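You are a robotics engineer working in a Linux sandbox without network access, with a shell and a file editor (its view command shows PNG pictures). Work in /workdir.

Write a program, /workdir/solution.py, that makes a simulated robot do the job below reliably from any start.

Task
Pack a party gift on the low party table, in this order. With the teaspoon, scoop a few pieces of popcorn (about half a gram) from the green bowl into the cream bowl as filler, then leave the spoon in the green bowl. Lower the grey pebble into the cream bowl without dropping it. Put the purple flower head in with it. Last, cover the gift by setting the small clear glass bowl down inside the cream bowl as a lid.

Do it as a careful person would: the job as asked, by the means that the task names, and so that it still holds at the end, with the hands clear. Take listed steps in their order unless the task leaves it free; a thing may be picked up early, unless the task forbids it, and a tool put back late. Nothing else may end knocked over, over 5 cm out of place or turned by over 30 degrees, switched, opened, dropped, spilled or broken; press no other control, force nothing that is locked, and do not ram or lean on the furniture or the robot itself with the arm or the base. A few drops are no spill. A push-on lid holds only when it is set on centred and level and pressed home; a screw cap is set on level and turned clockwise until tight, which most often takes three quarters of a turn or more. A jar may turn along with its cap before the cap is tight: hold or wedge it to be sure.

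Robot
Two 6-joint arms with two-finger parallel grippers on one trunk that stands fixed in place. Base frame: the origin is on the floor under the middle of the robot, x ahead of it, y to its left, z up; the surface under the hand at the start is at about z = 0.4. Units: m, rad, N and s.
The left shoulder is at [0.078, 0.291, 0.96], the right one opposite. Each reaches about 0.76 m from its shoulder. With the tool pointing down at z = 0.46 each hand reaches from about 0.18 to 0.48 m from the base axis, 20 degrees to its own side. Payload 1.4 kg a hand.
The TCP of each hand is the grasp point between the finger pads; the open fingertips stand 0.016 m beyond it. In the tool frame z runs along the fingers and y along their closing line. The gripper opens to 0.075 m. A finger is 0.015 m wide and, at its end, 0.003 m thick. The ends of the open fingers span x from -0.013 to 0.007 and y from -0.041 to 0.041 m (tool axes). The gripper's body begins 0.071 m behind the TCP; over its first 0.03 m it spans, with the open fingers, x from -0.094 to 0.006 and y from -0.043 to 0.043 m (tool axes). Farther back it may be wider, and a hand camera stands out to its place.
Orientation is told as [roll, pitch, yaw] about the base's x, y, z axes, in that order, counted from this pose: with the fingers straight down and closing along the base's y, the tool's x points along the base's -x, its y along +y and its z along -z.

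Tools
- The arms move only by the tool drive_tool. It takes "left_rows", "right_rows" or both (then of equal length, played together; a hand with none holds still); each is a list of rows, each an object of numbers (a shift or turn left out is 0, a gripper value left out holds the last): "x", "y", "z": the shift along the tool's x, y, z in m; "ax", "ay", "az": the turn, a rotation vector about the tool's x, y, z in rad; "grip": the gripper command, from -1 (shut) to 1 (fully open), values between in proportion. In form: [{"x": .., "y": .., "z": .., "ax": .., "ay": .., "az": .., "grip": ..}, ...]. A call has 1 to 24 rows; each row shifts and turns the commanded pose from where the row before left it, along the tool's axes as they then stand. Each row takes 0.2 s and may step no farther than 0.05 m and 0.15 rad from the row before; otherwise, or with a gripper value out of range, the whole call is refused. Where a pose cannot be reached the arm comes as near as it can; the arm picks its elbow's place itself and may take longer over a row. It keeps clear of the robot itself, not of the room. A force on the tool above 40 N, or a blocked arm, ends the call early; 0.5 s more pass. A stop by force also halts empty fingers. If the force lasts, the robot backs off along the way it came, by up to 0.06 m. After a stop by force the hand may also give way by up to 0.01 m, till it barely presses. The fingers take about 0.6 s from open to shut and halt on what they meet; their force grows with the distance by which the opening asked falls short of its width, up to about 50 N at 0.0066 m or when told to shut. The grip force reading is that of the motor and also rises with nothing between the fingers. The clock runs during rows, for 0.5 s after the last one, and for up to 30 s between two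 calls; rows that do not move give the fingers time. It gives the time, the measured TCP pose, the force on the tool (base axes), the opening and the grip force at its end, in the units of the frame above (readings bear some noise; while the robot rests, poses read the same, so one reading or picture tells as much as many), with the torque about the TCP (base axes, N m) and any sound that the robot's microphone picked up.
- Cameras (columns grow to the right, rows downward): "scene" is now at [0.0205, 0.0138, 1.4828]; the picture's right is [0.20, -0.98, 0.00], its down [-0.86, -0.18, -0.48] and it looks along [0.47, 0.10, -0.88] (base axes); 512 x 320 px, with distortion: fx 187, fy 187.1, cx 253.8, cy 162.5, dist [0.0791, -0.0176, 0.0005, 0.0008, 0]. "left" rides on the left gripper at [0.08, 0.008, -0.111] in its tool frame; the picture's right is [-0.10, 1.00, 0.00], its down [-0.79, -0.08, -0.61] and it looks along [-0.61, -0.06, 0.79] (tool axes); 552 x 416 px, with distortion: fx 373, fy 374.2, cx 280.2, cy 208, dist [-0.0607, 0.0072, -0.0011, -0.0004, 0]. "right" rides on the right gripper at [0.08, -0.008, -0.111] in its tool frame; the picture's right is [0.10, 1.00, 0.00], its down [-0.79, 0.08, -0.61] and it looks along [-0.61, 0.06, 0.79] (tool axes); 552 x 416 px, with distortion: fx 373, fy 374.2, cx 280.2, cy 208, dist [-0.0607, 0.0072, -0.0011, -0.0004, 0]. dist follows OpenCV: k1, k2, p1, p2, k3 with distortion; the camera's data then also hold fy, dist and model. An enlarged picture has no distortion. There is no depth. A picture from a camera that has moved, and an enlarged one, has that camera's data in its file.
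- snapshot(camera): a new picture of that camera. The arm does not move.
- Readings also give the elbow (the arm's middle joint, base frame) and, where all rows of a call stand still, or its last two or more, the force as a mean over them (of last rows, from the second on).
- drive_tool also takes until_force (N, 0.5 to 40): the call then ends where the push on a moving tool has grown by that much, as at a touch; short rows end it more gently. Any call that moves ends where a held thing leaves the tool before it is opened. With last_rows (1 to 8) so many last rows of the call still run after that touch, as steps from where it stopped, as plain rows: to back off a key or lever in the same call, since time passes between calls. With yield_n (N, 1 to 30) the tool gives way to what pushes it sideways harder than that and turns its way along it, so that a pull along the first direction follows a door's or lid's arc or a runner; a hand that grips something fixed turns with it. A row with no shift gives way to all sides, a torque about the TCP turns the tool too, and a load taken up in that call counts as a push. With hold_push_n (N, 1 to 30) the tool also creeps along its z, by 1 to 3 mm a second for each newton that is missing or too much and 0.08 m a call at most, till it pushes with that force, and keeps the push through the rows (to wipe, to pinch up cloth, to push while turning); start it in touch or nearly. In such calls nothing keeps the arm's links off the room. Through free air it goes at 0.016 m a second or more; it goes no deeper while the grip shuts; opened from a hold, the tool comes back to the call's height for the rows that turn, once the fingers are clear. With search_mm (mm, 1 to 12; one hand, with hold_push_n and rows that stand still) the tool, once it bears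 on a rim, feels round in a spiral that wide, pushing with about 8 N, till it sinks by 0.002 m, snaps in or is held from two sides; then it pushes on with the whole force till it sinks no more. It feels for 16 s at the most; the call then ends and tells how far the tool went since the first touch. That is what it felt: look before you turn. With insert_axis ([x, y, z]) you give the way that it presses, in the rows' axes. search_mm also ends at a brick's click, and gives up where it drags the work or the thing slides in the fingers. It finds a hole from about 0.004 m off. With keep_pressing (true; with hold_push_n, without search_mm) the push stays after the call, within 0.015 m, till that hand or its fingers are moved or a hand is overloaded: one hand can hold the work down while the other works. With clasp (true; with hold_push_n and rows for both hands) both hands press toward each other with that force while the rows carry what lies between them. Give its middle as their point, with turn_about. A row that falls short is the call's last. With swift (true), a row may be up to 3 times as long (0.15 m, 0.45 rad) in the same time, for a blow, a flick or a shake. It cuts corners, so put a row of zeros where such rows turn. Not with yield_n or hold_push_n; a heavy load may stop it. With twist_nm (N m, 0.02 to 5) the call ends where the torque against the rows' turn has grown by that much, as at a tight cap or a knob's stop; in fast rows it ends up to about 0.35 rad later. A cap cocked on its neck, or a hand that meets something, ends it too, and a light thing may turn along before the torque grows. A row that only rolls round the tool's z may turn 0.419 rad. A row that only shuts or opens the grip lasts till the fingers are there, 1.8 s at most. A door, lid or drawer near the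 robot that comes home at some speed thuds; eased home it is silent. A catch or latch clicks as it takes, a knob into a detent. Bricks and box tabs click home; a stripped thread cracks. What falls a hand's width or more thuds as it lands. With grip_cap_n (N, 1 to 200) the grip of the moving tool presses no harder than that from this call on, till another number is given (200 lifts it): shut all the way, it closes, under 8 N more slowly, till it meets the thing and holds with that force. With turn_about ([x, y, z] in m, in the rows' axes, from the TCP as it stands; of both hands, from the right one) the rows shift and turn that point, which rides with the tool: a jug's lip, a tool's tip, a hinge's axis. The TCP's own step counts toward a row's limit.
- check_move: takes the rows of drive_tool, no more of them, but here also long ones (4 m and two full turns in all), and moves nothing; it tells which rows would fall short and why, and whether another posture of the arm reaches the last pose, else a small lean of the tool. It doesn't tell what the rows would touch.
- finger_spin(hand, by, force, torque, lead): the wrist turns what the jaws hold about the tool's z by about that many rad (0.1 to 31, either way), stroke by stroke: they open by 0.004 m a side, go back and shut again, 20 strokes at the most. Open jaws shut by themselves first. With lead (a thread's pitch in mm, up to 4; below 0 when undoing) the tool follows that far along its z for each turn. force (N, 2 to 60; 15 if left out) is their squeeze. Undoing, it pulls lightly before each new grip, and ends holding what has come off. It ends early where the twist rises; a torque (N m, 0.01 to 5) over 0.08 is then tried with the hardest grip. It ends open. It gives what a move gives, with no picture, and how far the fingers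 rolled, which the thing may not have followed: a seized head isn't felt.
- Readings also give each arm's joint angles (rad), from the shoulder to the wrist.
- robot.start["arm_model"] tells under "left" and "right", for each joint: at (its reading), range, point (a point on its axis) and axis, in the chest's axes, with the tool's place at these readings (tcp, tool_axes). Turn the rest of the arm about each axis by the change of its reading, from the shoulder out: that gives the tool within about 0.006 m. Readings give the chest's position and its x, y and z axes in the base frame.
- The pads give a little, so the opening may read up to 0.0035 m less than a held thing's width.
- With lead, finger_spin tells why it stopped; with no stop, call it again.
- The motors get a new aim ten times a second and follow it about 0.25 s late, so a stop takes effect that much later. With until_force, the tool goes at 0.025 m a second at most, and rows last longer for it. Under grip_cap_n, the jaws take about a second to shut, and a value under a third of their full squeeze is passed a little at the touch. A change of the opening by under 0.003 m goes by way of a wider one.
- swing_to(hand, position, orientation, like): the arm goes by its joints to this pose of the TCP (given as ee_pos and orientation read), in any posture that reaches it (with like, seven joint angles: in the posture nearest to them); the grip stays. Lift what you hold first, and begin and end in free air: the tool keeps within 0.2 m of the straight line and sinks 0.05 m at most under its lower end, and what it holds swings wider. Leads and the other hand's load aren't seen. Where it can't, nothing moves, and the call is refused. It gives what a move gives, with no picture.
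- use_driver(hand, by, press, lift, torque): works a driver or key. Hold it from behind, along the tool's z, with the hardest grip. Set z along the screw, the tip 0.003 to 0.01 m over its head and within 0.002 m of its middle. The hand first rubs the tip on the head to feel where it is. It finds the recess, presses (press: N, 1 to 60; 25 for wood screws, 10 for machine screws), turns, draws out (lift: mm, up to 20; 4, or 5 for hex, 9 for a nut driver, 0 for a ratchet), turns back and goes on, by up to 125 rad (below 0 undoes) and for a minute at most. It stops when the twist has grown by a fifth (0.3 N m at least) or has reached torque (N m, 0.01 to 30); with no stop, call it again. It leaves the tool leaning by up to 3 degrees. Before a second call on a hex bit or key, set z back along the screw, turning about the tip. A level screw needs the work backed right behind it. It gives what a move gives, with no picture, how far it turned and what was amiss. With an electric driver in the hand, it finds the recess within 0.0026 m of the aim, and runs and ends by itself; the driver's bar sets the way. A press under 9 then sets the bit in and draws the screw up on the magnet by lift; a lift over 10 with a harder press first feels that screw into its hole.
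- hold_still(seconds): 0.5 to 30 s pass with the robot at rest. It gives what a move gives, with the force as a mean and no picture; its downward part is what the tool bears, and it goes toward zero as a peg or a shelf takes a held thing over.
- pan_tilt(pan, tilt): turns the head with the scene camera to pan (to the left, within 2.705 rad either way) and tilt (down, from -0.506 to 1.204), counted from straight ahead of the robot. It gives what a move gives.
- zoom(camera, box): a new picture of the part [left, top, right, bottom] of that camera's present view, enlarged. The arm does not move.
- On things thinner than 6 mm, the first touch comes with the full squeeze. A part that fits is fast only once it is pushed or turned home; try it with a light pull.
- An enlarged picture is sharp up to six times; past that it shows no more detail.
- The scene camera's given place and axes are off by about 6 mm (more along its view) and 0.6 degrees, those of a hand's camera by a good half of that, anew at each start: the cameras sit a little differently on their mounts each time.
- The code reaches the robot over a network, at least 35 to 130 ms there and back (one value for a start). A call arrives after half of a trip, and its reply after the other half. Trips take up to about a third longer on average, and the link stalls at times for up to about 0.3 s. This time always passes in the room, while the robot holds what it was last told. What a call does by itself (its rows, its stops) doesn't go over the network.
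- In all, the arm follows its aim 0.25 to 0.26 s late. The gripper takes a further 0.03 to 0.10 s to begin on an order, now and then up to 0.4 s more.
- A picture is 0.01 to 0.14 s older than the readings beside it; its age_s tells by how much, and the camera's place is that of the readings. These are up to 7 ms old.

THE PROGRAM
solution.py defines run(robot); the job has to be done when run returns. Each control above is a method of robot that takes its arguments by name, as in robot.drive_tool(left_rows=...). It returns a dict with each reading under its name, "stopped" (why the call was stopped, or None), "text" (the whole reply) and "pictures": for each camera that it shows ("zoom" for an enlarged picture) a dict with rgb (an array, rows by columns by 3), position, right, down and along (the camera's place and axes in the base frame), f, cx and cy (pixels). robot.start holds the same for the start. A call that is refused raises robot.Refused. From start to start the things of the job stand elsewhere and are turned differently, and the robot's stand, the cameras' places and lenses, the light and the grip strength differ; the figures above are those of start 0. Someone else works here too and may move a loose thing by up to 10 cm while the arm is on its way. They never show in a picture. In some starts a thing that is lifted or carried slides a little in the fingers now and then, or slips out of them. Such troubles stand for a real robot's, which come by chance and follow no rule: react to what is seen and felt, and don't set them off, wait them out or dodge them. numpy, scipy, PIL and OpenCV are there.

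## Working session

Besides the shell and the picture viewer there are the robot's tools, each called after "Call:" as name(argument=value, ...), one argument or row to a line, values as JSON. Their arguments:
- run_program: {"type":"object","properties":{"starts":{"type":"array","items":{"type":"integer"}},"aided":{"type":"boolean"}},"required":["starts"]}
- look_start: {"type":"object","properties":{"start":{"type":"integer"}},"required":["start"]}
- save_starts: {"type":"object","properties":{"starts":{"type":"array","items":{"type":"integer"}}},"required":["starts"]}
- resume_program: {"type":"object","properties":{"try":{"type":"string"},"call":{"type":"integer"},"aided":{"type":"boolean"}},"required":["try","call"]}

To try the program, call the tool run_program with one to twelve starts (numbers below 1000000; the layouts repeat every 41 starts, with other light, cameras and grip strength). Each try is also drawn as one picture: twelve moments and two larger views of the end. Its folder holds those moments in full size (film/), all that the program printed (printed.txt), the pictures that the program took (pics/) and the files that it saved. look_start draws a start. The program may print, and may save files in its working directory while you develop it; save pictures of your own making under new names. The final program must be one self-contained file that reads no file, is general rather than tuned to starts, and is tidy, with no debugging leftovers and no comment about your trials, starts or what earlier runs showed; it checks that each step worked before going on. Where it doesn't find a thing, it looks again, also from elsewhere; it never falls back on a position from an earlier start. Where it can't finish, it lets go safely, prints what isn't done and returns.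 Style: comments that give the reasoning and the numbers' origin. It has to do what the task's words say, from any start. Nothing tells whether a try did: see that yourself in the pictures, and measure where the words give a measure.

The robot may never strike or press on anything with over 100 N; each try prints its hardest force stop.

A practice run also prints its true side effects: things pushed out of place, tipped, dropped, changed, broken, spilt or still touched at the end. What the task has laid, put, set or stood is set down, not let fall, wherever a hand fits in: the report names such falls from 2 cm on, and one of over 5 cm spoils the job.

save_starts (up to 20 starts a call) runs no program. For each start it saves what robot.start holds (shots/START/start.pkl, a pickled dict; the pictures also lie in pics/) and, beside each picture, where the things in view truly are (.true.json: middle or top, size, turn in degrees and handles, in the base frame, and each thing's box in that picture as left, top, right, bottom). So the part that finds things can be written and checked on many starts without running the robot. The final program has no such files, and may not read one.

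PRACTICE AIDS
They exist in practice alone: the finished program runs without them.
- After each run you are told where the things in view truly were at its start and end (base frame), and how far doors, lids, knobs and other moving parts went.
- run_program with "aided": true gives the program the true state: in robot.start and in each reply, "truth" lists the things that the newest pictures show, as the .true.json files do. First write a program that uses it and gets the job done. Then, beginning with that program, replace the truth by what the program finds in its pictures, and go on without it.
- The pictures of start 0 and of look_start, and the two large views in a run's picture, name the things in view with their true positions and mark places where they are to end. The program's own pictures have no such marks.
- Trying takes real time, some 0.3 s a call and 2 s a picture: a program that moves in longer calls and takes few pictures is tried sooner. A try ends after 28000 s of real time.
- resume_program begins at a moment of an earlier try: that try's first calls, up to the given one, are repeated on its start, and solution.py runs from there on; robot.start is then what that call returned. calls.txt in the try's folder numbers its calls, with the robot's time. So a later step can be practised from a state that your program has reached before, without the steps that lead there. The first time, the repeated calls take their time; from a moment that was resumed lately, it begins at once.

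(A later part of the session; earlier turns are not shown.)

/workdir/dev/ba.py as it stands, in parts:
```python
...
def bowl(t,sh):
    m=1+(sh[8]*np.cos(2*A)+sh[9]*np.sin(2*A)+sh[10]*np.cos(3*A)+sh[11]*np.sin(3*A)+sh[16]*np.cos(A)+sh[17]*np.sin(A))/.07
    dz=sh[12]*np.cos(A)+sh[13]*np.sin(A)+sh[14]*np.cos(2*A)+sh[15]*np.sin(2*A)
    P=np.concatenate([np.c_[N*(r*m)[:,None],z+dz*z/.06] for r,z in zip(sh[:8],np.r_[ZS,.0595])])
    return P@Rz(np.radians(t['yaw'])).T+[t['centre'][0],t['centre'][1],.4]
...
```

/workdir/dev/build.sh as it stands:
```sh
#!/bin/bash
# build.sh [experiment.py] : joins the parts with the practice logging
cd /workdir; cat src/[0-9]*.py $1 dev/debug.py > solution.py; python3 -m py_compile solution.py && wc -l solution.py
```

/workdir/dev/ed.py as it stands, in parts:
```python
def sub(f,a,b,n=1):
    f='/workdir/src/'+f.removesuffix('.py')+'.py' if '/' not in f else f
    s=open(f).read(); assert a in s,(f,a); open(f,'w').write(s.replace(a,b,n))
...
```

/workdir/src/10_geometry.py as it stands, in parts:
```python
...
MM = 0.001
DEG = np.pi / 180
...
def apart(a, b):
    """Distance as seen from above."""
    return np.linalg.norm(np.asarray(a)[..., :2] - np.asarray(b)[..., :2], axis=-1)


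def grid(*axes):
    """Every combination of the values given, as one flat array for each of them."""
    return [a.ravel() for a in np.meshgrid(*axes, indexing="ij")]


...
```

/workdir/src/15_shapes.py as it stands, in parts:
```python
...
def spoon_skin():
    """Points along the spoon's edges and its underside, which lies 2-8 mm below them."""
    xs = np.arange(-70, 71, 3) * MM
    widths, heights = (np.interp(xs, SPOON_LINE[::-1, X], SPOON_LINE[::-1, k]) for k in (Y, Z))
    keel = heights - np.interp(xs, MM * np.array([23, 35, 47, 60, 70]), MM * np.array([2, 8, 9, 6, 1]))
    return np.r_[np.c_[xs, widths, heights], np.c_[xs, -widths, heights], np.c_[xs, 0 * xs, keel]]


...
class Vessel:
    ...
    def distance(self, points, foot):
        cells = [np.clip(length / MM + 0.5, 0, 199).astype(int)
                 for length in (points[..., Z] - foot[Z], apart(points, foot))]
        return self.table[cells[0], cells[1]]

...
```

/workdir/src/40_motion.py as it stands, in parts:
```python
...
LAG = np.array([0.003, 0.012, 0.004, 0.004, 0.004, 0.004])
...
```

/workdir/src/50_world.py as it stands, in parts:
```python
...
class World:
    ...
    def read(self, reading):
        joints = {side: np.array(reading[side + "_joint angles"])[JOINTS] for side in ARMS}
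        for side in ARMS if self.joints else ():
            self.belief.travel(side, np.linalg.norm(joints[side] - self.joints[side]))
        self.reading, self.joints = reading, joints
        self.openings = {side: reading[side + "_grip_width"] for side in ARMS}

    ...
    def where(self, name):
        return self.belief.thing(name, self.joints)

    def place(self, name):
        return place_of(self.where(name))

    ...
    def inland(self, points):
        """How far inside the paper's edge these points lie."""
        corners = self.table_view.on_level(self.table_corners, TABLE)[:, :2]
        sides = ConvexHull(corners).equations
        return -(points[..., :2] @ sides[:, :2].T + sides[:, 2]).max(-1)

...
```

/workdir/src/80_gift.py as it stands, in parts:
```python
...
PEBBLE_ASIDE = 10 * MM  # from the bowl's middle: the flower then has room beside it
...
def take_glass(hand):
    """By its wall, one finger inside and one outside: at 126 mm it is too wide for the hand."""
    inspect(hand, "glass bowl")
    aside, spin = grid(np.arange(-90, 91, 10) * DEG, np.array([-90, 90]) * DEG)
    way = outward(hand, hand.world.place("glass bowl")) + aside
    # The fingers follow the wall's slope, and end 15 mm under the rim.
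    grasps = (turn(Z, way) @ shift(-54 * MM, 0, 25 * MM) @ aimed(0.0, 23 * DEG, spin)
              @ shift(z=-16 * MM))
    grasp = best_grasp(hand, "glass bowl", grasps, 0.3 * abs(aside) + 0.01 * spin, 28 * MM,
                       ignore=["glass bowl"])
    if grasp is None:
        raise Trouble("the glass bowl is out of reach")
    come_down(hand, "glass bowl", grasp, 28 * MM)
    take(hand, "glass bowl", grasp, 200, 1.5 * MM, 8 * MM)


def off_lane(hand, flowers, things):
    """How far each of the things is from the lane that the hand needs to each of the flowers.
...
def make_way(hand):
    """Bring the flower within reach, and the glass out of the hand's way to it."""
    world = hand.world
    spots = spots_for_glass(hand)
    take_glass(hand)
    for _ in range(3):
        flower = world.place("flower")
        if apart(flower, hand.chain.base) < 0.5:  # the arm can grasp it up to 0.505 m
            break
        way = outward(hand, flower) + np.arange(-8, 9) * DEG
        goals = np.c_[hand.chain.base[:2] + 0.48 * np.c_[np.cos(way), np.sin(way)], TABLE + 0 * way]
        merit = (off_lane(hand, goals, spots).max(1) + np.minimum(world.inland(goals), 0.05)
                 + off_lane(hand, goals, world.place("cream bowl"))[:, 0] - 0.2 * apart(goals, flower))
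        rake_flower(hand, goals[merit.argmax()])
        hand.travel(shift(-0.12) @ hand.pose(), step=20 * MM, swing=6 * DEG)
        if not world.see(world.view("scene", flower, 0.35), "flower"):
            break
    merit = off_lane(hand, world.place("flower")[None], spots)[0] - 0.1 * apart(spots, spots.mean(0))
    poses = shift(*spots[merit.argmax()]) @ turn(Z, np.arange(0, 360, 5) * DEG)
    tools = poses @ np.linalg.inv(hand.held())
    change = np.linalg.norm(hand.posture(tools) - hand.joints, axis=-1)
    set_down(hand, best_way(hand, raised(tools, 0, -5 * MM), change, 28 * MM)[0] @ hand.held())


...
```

View /tmp/m.png

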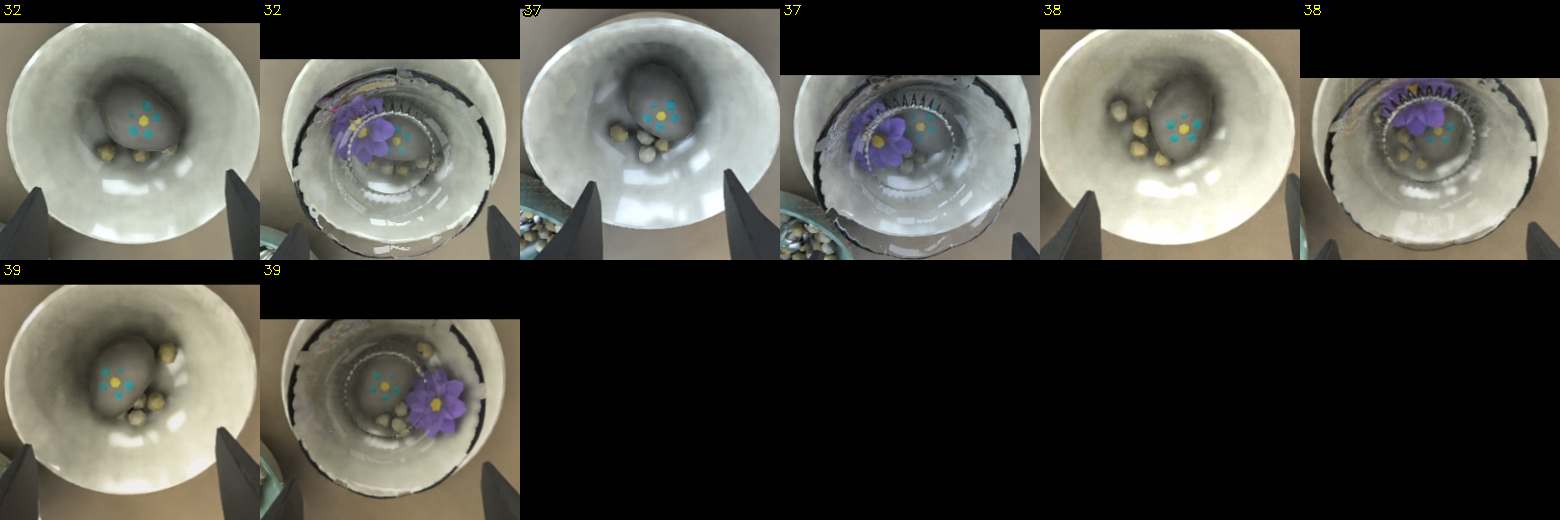

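```bash
cd /workdir; cat dev/ends.py; for r in 027 028 029; do python3 dev/ends.py $r | grep " g "; done; grep -H "PLAN flower" runs/02[789]_*/log.txt | awk -F: '{a[$1]=$2} END{for(k in a) print k, a[k]}' | sort | cut -c6-100
```

```text
# ends.py NNN : the gift after the flower, and at the end
exec(open('/workdir/dev/load.py').read())
ims=[];lab=[]
for f in sorted(glob.glob(f'/workdir/runs/{int(sys.argv[1]):03d}_start*'),key=lambda f:int(f.split('start')[1])):
    st,R,ch=load(f); s=f.split('start')[1]
    idx=[i for i,r in enumerate(R) if r['tag'].startswith('is_in_cream') and not r['holder'].get('glass bowl')]
    if not idx: continue
    for i in idx[-3:]:
        v=view_of(f,i); c=place_of(v.belief.thing('cream bowl',v.joints))
        T={t['name']:t for t in R[i]['truth'] or []}; B=[t for t in R[i]['truth'] or [] if t['name']=='snack bowl']
        l=s
        if B:
            b=min(B,key=lambda t:apart(t['centre'],c))['centre']
            for n in ('painted pebble','fresh flower head','glass rinse bowl'):
                if n in T and apart(T[n]['centre'],b)<0.06: l+=' %s r%.0f z%.0f t%d'%(n[0],apart(T[n]['centre'],b)*1e3,T[n]['centre'][2]*1e3-400,T[n]['tilt'])
        print(l)
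        ims.append(crop(v.rgb[...,::-1],v.pixels((c+[0,0,0.035])[None])[0],135,260)); lab.append(s)
mont(ims,'/tmp/m.png',6,1,lab)
10 p r12 z15 t0 f r33 z21 t32 g r9 z48 t5
19 p r14 z15 t0 f r20 z19 t23 g r6 z53 t6
20 p r15 z15 t0 f r22 z23 t21 g r8 z56 t9
21 p r3 z15 t0 f r25 z26 t13 g r8 z56 t7
22 p r12 z15 t0 f r30 z21 t24 g r4 z47 t3
24 p r7 z15 t0 f r34 z23 t29 g r5 z47 t1
25 p r13 z15 t0 f r29 z24 t11 g r5 z48 t5
26 p r10 z15 t0 f r25 z25 t12 g r7 z54 t6
27 p r14 z15 t0 f r35 z25 t30 g r7 z47 t5
11 p r14 z15 t0 f r26 z23 t4 g r10 z49 t4
28 p r12 z15 t0 f r25 z25 t11 g r8 z54 t3
29 p r11 z15 t0 f r30 z27 t11 g r0 z49 t11
31 p r4 z15 t0 f r36 z28 t23 g r9 z50 t12
31 p r4 z15 t0 f r36 z28 t23 g r8 z50 t12
32 p r5 z15 t0 f r36 z25 t29 g r8 z48 t8
33 p r16 z15 t0 f r34 z24 t36 g r10 z47 t8
34 p r6 z15 t0 f r38 z23 t38 g r8 z47 t2
35 p r16 z15 t0 f r20 z20 t25 g r10 z55 t1
36 p r7 z15 t0 f r39 z24 t45 g r3 z47 t10
32 p r4 z15 t0 f r26 z27 t13 g r11 z57 t4
37 p r6 z15 t0 f r27 z26 t13 g r12 z57 t8
38 p r6 z15 t0 f r26 z27 t12 g r6 z56 t7
39 p r6 z15 t0 f r37 z24 t35 g r8 z48 t4
027_start10/log.txt  384.8 PLAN flower r 30 tilt 12 z 34 [26. 15. 34.]
027_start19/log.txt  362.4 PLAN flower r 30 tilt 12 z 30 [ 7.8 29.  30.5]
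027_start20/log.txt  395.3 PLAN flower r 30 tilt 24 z 39 [29.   7.8 39.6]
027_start21/log.txt  372.0 PLAN flower r 30 tilt 12 z 33 [ 7.8 29.  33.2]
027_start22/log.txt  281.3 PLAN flower r 30 tilt 12 z 30 [29.   7.8 30.4]
027_start24/log.txt  405.0 PLAN flower r 30 tilt 24 z 35 [-26.  -15.   35.5]
027_start25/log.txt  221.2 PLAN flower r 30 tilt 12 z 33 [ 7.8 29.  33.7]
027_start26/log.txt  356.4 PLAN flower r 30 tilt 12 z 32 [-7.8 29.  33.4]
027_start27/log.txt  479.7 PLAN flower r 30 tilt 12 z 32 [21.2 21.2 32.5]
028_start11/log.txt  520.1 PLAN flower r 30 tilt 12 z 31 [ 21.2 -21.2  30.8]
028_start28/log.txt  400.6 PLAN flower r 30 tilt 24 z 36 [26.  15.  36.1]
028_start29/log.txt  312.7 PLAN flower r 30 tilt 12 z 33 [21.2 21.2 33.2]
028_start31/log.txt  319.9 PLAN flower r 30 tilt 12 z 36 [26.  15.  36.2]
028_start32/log.txt  383.8 PLAN flower r 30 tilt 12 z 36 [29.   7.8 36.1]
028_start33/log.txt  355.9 PLAN flower r 30 tilt 12 z 30 [-26. -15.  30.]
028_start34/log.txt  323.7 PLAN flower r 30 tilt 12 z 34 [ -7.8 -29.   34. ]
028_start35/log.txt  338.8 PLAN flower r 30 tilt 24 z 38 [21.2 21.2 37.9]
028_start36/log.txt  321.2 PLAN flower r 30 tilt 12 z 37 [-7.8 29.  37.4]
028_start37/log.txt  408.8 PLAN flower r 30 tilt 24 z 37 [26.  15.  35.3]
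029_start32/log.txt  319.3 PLAN flower r 30 tilt 12 z 37 [-15.  -26.   37.7]
029_start37/log.txt  401.8 PLAN flower r 30 tilt 12 z 35 [-26.  -15.   35.1]
029_start38/log.txt  344.6 PLAN flower r 34 tilt 12 z 34 [-32.8   8.8  34.5]
029_start39/log.txt  423.6 PLAN flower r 30 tilt 12 z 36 [26.  15.  36.8]
```

```bash
cd /workdir; cat dev/ed.py; awk 'length>100 {print FILENAME":"FNR": "length": "$0}' src/*.py; cat src/[0-9]*.py > /tmp/final.py; python3 -m pyflakes /tmp/final.py 2>&1 | head; python3 - <<'E'
import ast,re
s=open('/tmp/final.py').read(); t=ast.parse(s)
names=set()
for n in ast.walk(t):
    if isinstance(n,(ast.FunctionDef,ast.ClassDef)): names.add(n.name)
    if isinstance(n,ast.Name) and isinstance(n.ctx,ast.Store): names.add(n.id)
    if isinstance(n,ast.Attribute) and isinstance(n.ctx,ast.Store): names.add(n.attr)
loads={n.id for n in ast.walk(t) if isinstance(n,ast.Name) and isinstance(n.ctx,ast.Load)}|{n.attr for n in ast.walk(t) if isinstance(n,ast.Attribute) and isinstance(n.ctx,ast.Load)}
print('unused',sorted(names-loads))
for f in ast.walk(t):
    if isinstance(f,ast.FunctionDef):
        st={n.id for n in ast.walk(f) if isinstance(n,ast.Name) and isinstance(n.ctx,ast.Store)}|{a.arg for a in f.args.args}
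        ld={n.id for n in ast.walk(f) if isinstance(n,ast.Name) and isinstance(n.ctx,ast.Load)}
        u=st-ld-{'_','self'}
        if u: print(f.name,u)
E
grep -n -i -E "trial|start [0-9]|earlier|run[s ]|tried|showed" /tmp/final.py | head -20
```

```text
def sub(f,a,b,n=1):
    f='/workdir/src/'+f.removesuffix('.py')+'.py' if '/' not in f else f
    s=open(f).read(); assert a in s,(f,a); open(f,'w').write(s.replace(a,b,n))
def cut(f,a,b,new=''):
    """replace from the start of a up to the start of b"""
    f='/workdir/src/'+f.removesuffix('.py')+'.py' if '/' not in f else f
    s=open(f).read(); i=s.index(a); j=s.index(b,i+1) if b else len(s); open(f,'w').write(s[:i]+new+s[j:])
src/15_shapes.py:76: 103:     keel = heights - np.interp(xs, MM * np.array([23, 35, 47, 60, 70]), MM * np.array([2, 8, 9, 6, 1]))
src/30_vision.py:39: 101:         red, green, blue = cv2.split(np.log(cv2.GaussianBlur(np.float32(self.rgb), (0, 0), 0.7) + 4))
src/35_looks.py:139: 106:     """The end of the spoon that sticks out of the fingers, in a frame at the place where they hold it."""
src/40_motion.py:54: 103:         """The fingers keep pressing, so they shut when a thing slips out. Empty they read 0-0.6 mm."""
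src/40_motion.py:97: 101:             lead = np.where(followed, self.way * LAG, np.clip(self.command - self.joints, -LAG, LAG))
src/50_world.py:105: 103:         """Learn from a sighting. If it does not fit, the thing has been moved, or it is a poor one."""
src/50_world.py:163: 101:                 room = np.minimum(room, vessel.distance(points, self.place(name)).min(-1, initial=1))
src/70_spoon.py:240: 103:     choices = grid(np.arange(-100, 121, 20) * DEG, np.array([0, 45]) * DEG, MM * np.array([8, 20, 32]),
src/80_gift.py:65: 102:     yaw, aside, ahead = grid(np.arange(0, 360, 10) * DEG, PEBBLE_ASIDE * np.array([-1, -0.6, 0.6, 1]),
src/80_gift.py:168: 103:                  + off_lane(hand, goals, world.place("cream bowl"))[:, 0] - 0.2 * apart(goals, flower))
src/80_gift.py:173: 101:     merit = off_lane(hand, world.place("flower")[None], spots)[0] - 0.1 * apart(spots, spots.mean(0))
src/80_gift.py:216: 102:     """The tool's pose for leaving the flower as low as it will go: on the slope beside the pebble."""
python3.13: No module named pyflakes
unused ['_']
likeness {'view'}
clean {'rays', 'view'}
find {'last'}
169:# on what it stands on; x runs along it.
906:        self.way = self.run = np.zeros(6)  # each joint's last direction, and how far it went so
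966:            self.run = self.run * (way == self.way) + abs(change) * moves
981:            followed = self.run - (self.aim - self.joints) * self.way > 0.0015
984:            self.aim, self.command, self.run = self.joints, self.joints + lead, np.zeros(6)
995:        self.run = np.zeros(6)
1695:# The tip dives into the heap, runs 4 mm over the floor and climbs the far wall, which keeps the
```

```bash
cd /workdir; cp -r src /tmp/src_before_tidy; cat > src/05_about.py <<'E'
"""Pack a party gift: popcorn, a pebble and a flower in the cream bowl, under the glass bowl.

The right hand works the spoon; the left hand moves the pebble, the flower and the glass.

The arms are soft and their readings are some degrees off, while the job needs millimetres.
So every picture feeds one Kalman filter, which holds the errors of the arms and the cameras
together with the things' poses. The hands look again just before they take or set down
anything, since someone else may have moved it, and they feel for the last millimetres.
Each step ends with a look at its result, and is begun afresh if that is not as it should be.

From top to bottom: poses and kinematics, shapes, the filter, pictures, moving, the world,
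planning, and then the steps of the job.
"""

E
python3 - <<'E'
exec(open('dev/ed.py').read())
sub('15_shapes','''    keel = heights - np.interp(xs, MM * np.array([23, 35, 47, 60, 70]), MM * np.array([2, 8, 9, 6, 1]))
''','''    keel = heights - MM * np.interp(xs / MM, [23, 35, 47, 60, 70], [2, 8, 9, 6, 1])
''')
sub('15_shapes','which lies 2-8 mm below them','which lies 1-9 mm below them')
sub('30_vision','''        red, green, blue = cv2.split(np.log(cv2.GaussianBlur(np.float32(self.rgb), (0, 0), 0.7) + 4))
''','''        smooth = cv2.GaussianBlur(np.float32(self.rgb), (0, 0), 0.7)
        red, green, blue = cv2.split(np.log(smooth + 4))  # 4 keeps the grain in black small
''')
sub('35_looks','"""The end of the spoon that sticks out of the fingers, in a frame at the place where they hold it."""','"""The end of the spoon that sticks out of the fingers, in a frame where they hold it."""')
sub('40_motion','"""The fingers keep pressing, so they shut when a thing slips out. Empty they read 0-0.6 mm."""','"""The fingers keep pressing, so they shut when a thing slips out: to 0.6 mm or less."""')
sub('40_motion','''            lead = np.where(followed, self.way * LAG, np.clip(self.command - self.joints, -LAG, LAG))
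''','''            within_play = np.clip(self.command - self.joints, -LAG, LAG)
            lead = np.where(followed, self.way * LAG, within_play)
''')
sub('50_world','"""Learn from a sighting. If it does not fit, the thing has been moved, or it is a poor one."""','"""Learn from a sighting. If it does not fit, it is a poor one or the thing was moved."""')
sub('50_world','''                room = np.minimum(room, vessel.distance(points, self.place(name)).min(-1, initial=1))
''','''                distances = vessel.distance(points, self.place(name))
                room = np.minimum(room, distances.min(-1, initial=1))
''')
sub('70_spoon','''    choices = grid(np.arange(-100, 121, 20) * DEG, np.array([0, 45]) * DEG, MM * np.array([8, 20, 32]),
                   MM * np.array([0, 22]), MM * np.array([30, 42, 58, 75]),
                   np.arange(10, 71, 10) * DEG, np.arange(-80, 81, 10) * DEG)
''','''    choices = grid(np.arange(-100, 121, 20) * DEG, np.array([0, 45]) * DEG,
                   np.array([8, 20, 32]) * MM, np.array([0, 22]) * MM,
                   np.array([30, 42, 58, 75]) * MM,
                   np.arange(10, 71, 10) * DEG, np.arange(-80, 81, 10) * DEG)
''')
sub('80_gift','''    yaw, aside, ahead = grid(np.arange(0, 360, 10) * DEG, PEBBLE_ASIDE * np.array([-1, -0.6, 0.6, 1]),
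                             MM * np.array([-6, 0, 6]))
''','''    yaw, aside, ahead = grid(np.arange(0, 360, 10) * DEG,
                             np.array([-1, -0.6, 0.6, 1]) * PEBBLE_ASIDE, np.array([-6, 0, 6]) * MM)
''')
sub('80_gift','''        merit = (off_lane(hand, goals, spots).max(1) + np.minimum(world.inland(goals), 0.05)
                 + off_lane(hand, goals, world.place("cream bowl"))[:, 0] - 0.2 * apart(goals, flower))
''','''        merit = (off_lane(hand, goals, spots).max(1)
                 + off_lane(hand, goals, world.place("cream bowl"))[:, 0]
                 + np.minimum(world.inland(goals), 0.05) - 0.2 * apart(goals, flower))
''')
sub('80_gift','''    merit = off_lane(hand, world.place("flower")[None], spots)[0] - 0.1 * apart(spots, spots.mean(0))
''','''    merit = (off_lane(hand, world.place("flower")[None], spots)[0]
             - 0.1 * apart(spots, spots.mean(0)))
''')
sub('80_gift','"""The tool\'s pose for leaving the flower as low as it will go: on the slope beside the pebble."""','"""The tool\'s pose for leaving the flower as low as it goes: on the slope beside the pebble."""')
sub('80_gift',"# The fingers follow the wall's slope, and end 15 mm under the rim.","# The fingers lean as the wall does, so that the glass stays level, and end 15 mm under the rim.")
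E
awk 'length>100 {print FILENAME":"FNR": "length}' src/*.py; cat src/[0-9]*.py > /tmp/final.py; python3 - <<'E'
import re
s=open('/tmp/final.py').read()
for m in re.finditer(r'\n{4,}',s): print('blank',s[:m.start()].count('\n'),len(m.group())-1, s[m.end():m.end()+60].split('\n')[0])
for m in re.finditer(r'[^\n]\n{1,2}(def |class |# ----)',s):
    pre=s[:m.start()+1].split('\n')[-1]
    print('few',s[:m.start()].count('\n'),pre[:50],'|',s[m.end()-6:m.end()+30].split('\n')[-1])
E
```

```text
blank 852 4 def discs(view, likeness, middle, reach):
blank 1324 4 # ----------------------------------------------------------
few 899     return discs(view, likeness, cup + [0, 0, 10 * | # ----------------------------------
```

```bash
cd /workdir; python3 - <<'E'
import glob
for k,f in enumerate(sorted(glob.glob('src/[0-9]*.py'))):
    s=open(f).read().strip('\n')+'\n'
    open(f,'w').write(['','\n'][k] + s if k<2 else '\n\n'+s)
E
cat src/[0-9]*.py > /tmp/final.py; sed -n 8,18p /tmp/final.py; dev/build.sh; python3 -c "
print([ (n, n%41) for n in [41000,41001,82002,123003,205004,287005,369006,451007,533008,615009,697012,779013]])"
```

```text
anything, since someone else may have moved it, and they feel for the last millimetres.
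Each step ends with a look at its result, and is begun afresh if that is not as it should be.

From top to bottom: poses and kinematics, shapes, the filter, pictures, moving, the world,
planning, and then the steps of the job.
"""

from contextlib import suppress

import cv2
import numpy as np
2301 solution.py
[(41000, 0), (41001, 1), (82002, 2), (123003, 3), (205004, 4), (287005, 5), (369006, 6), (451007, 7), (533008, 8), (615009, 9), (697012, 12), (779013, 13)]
```

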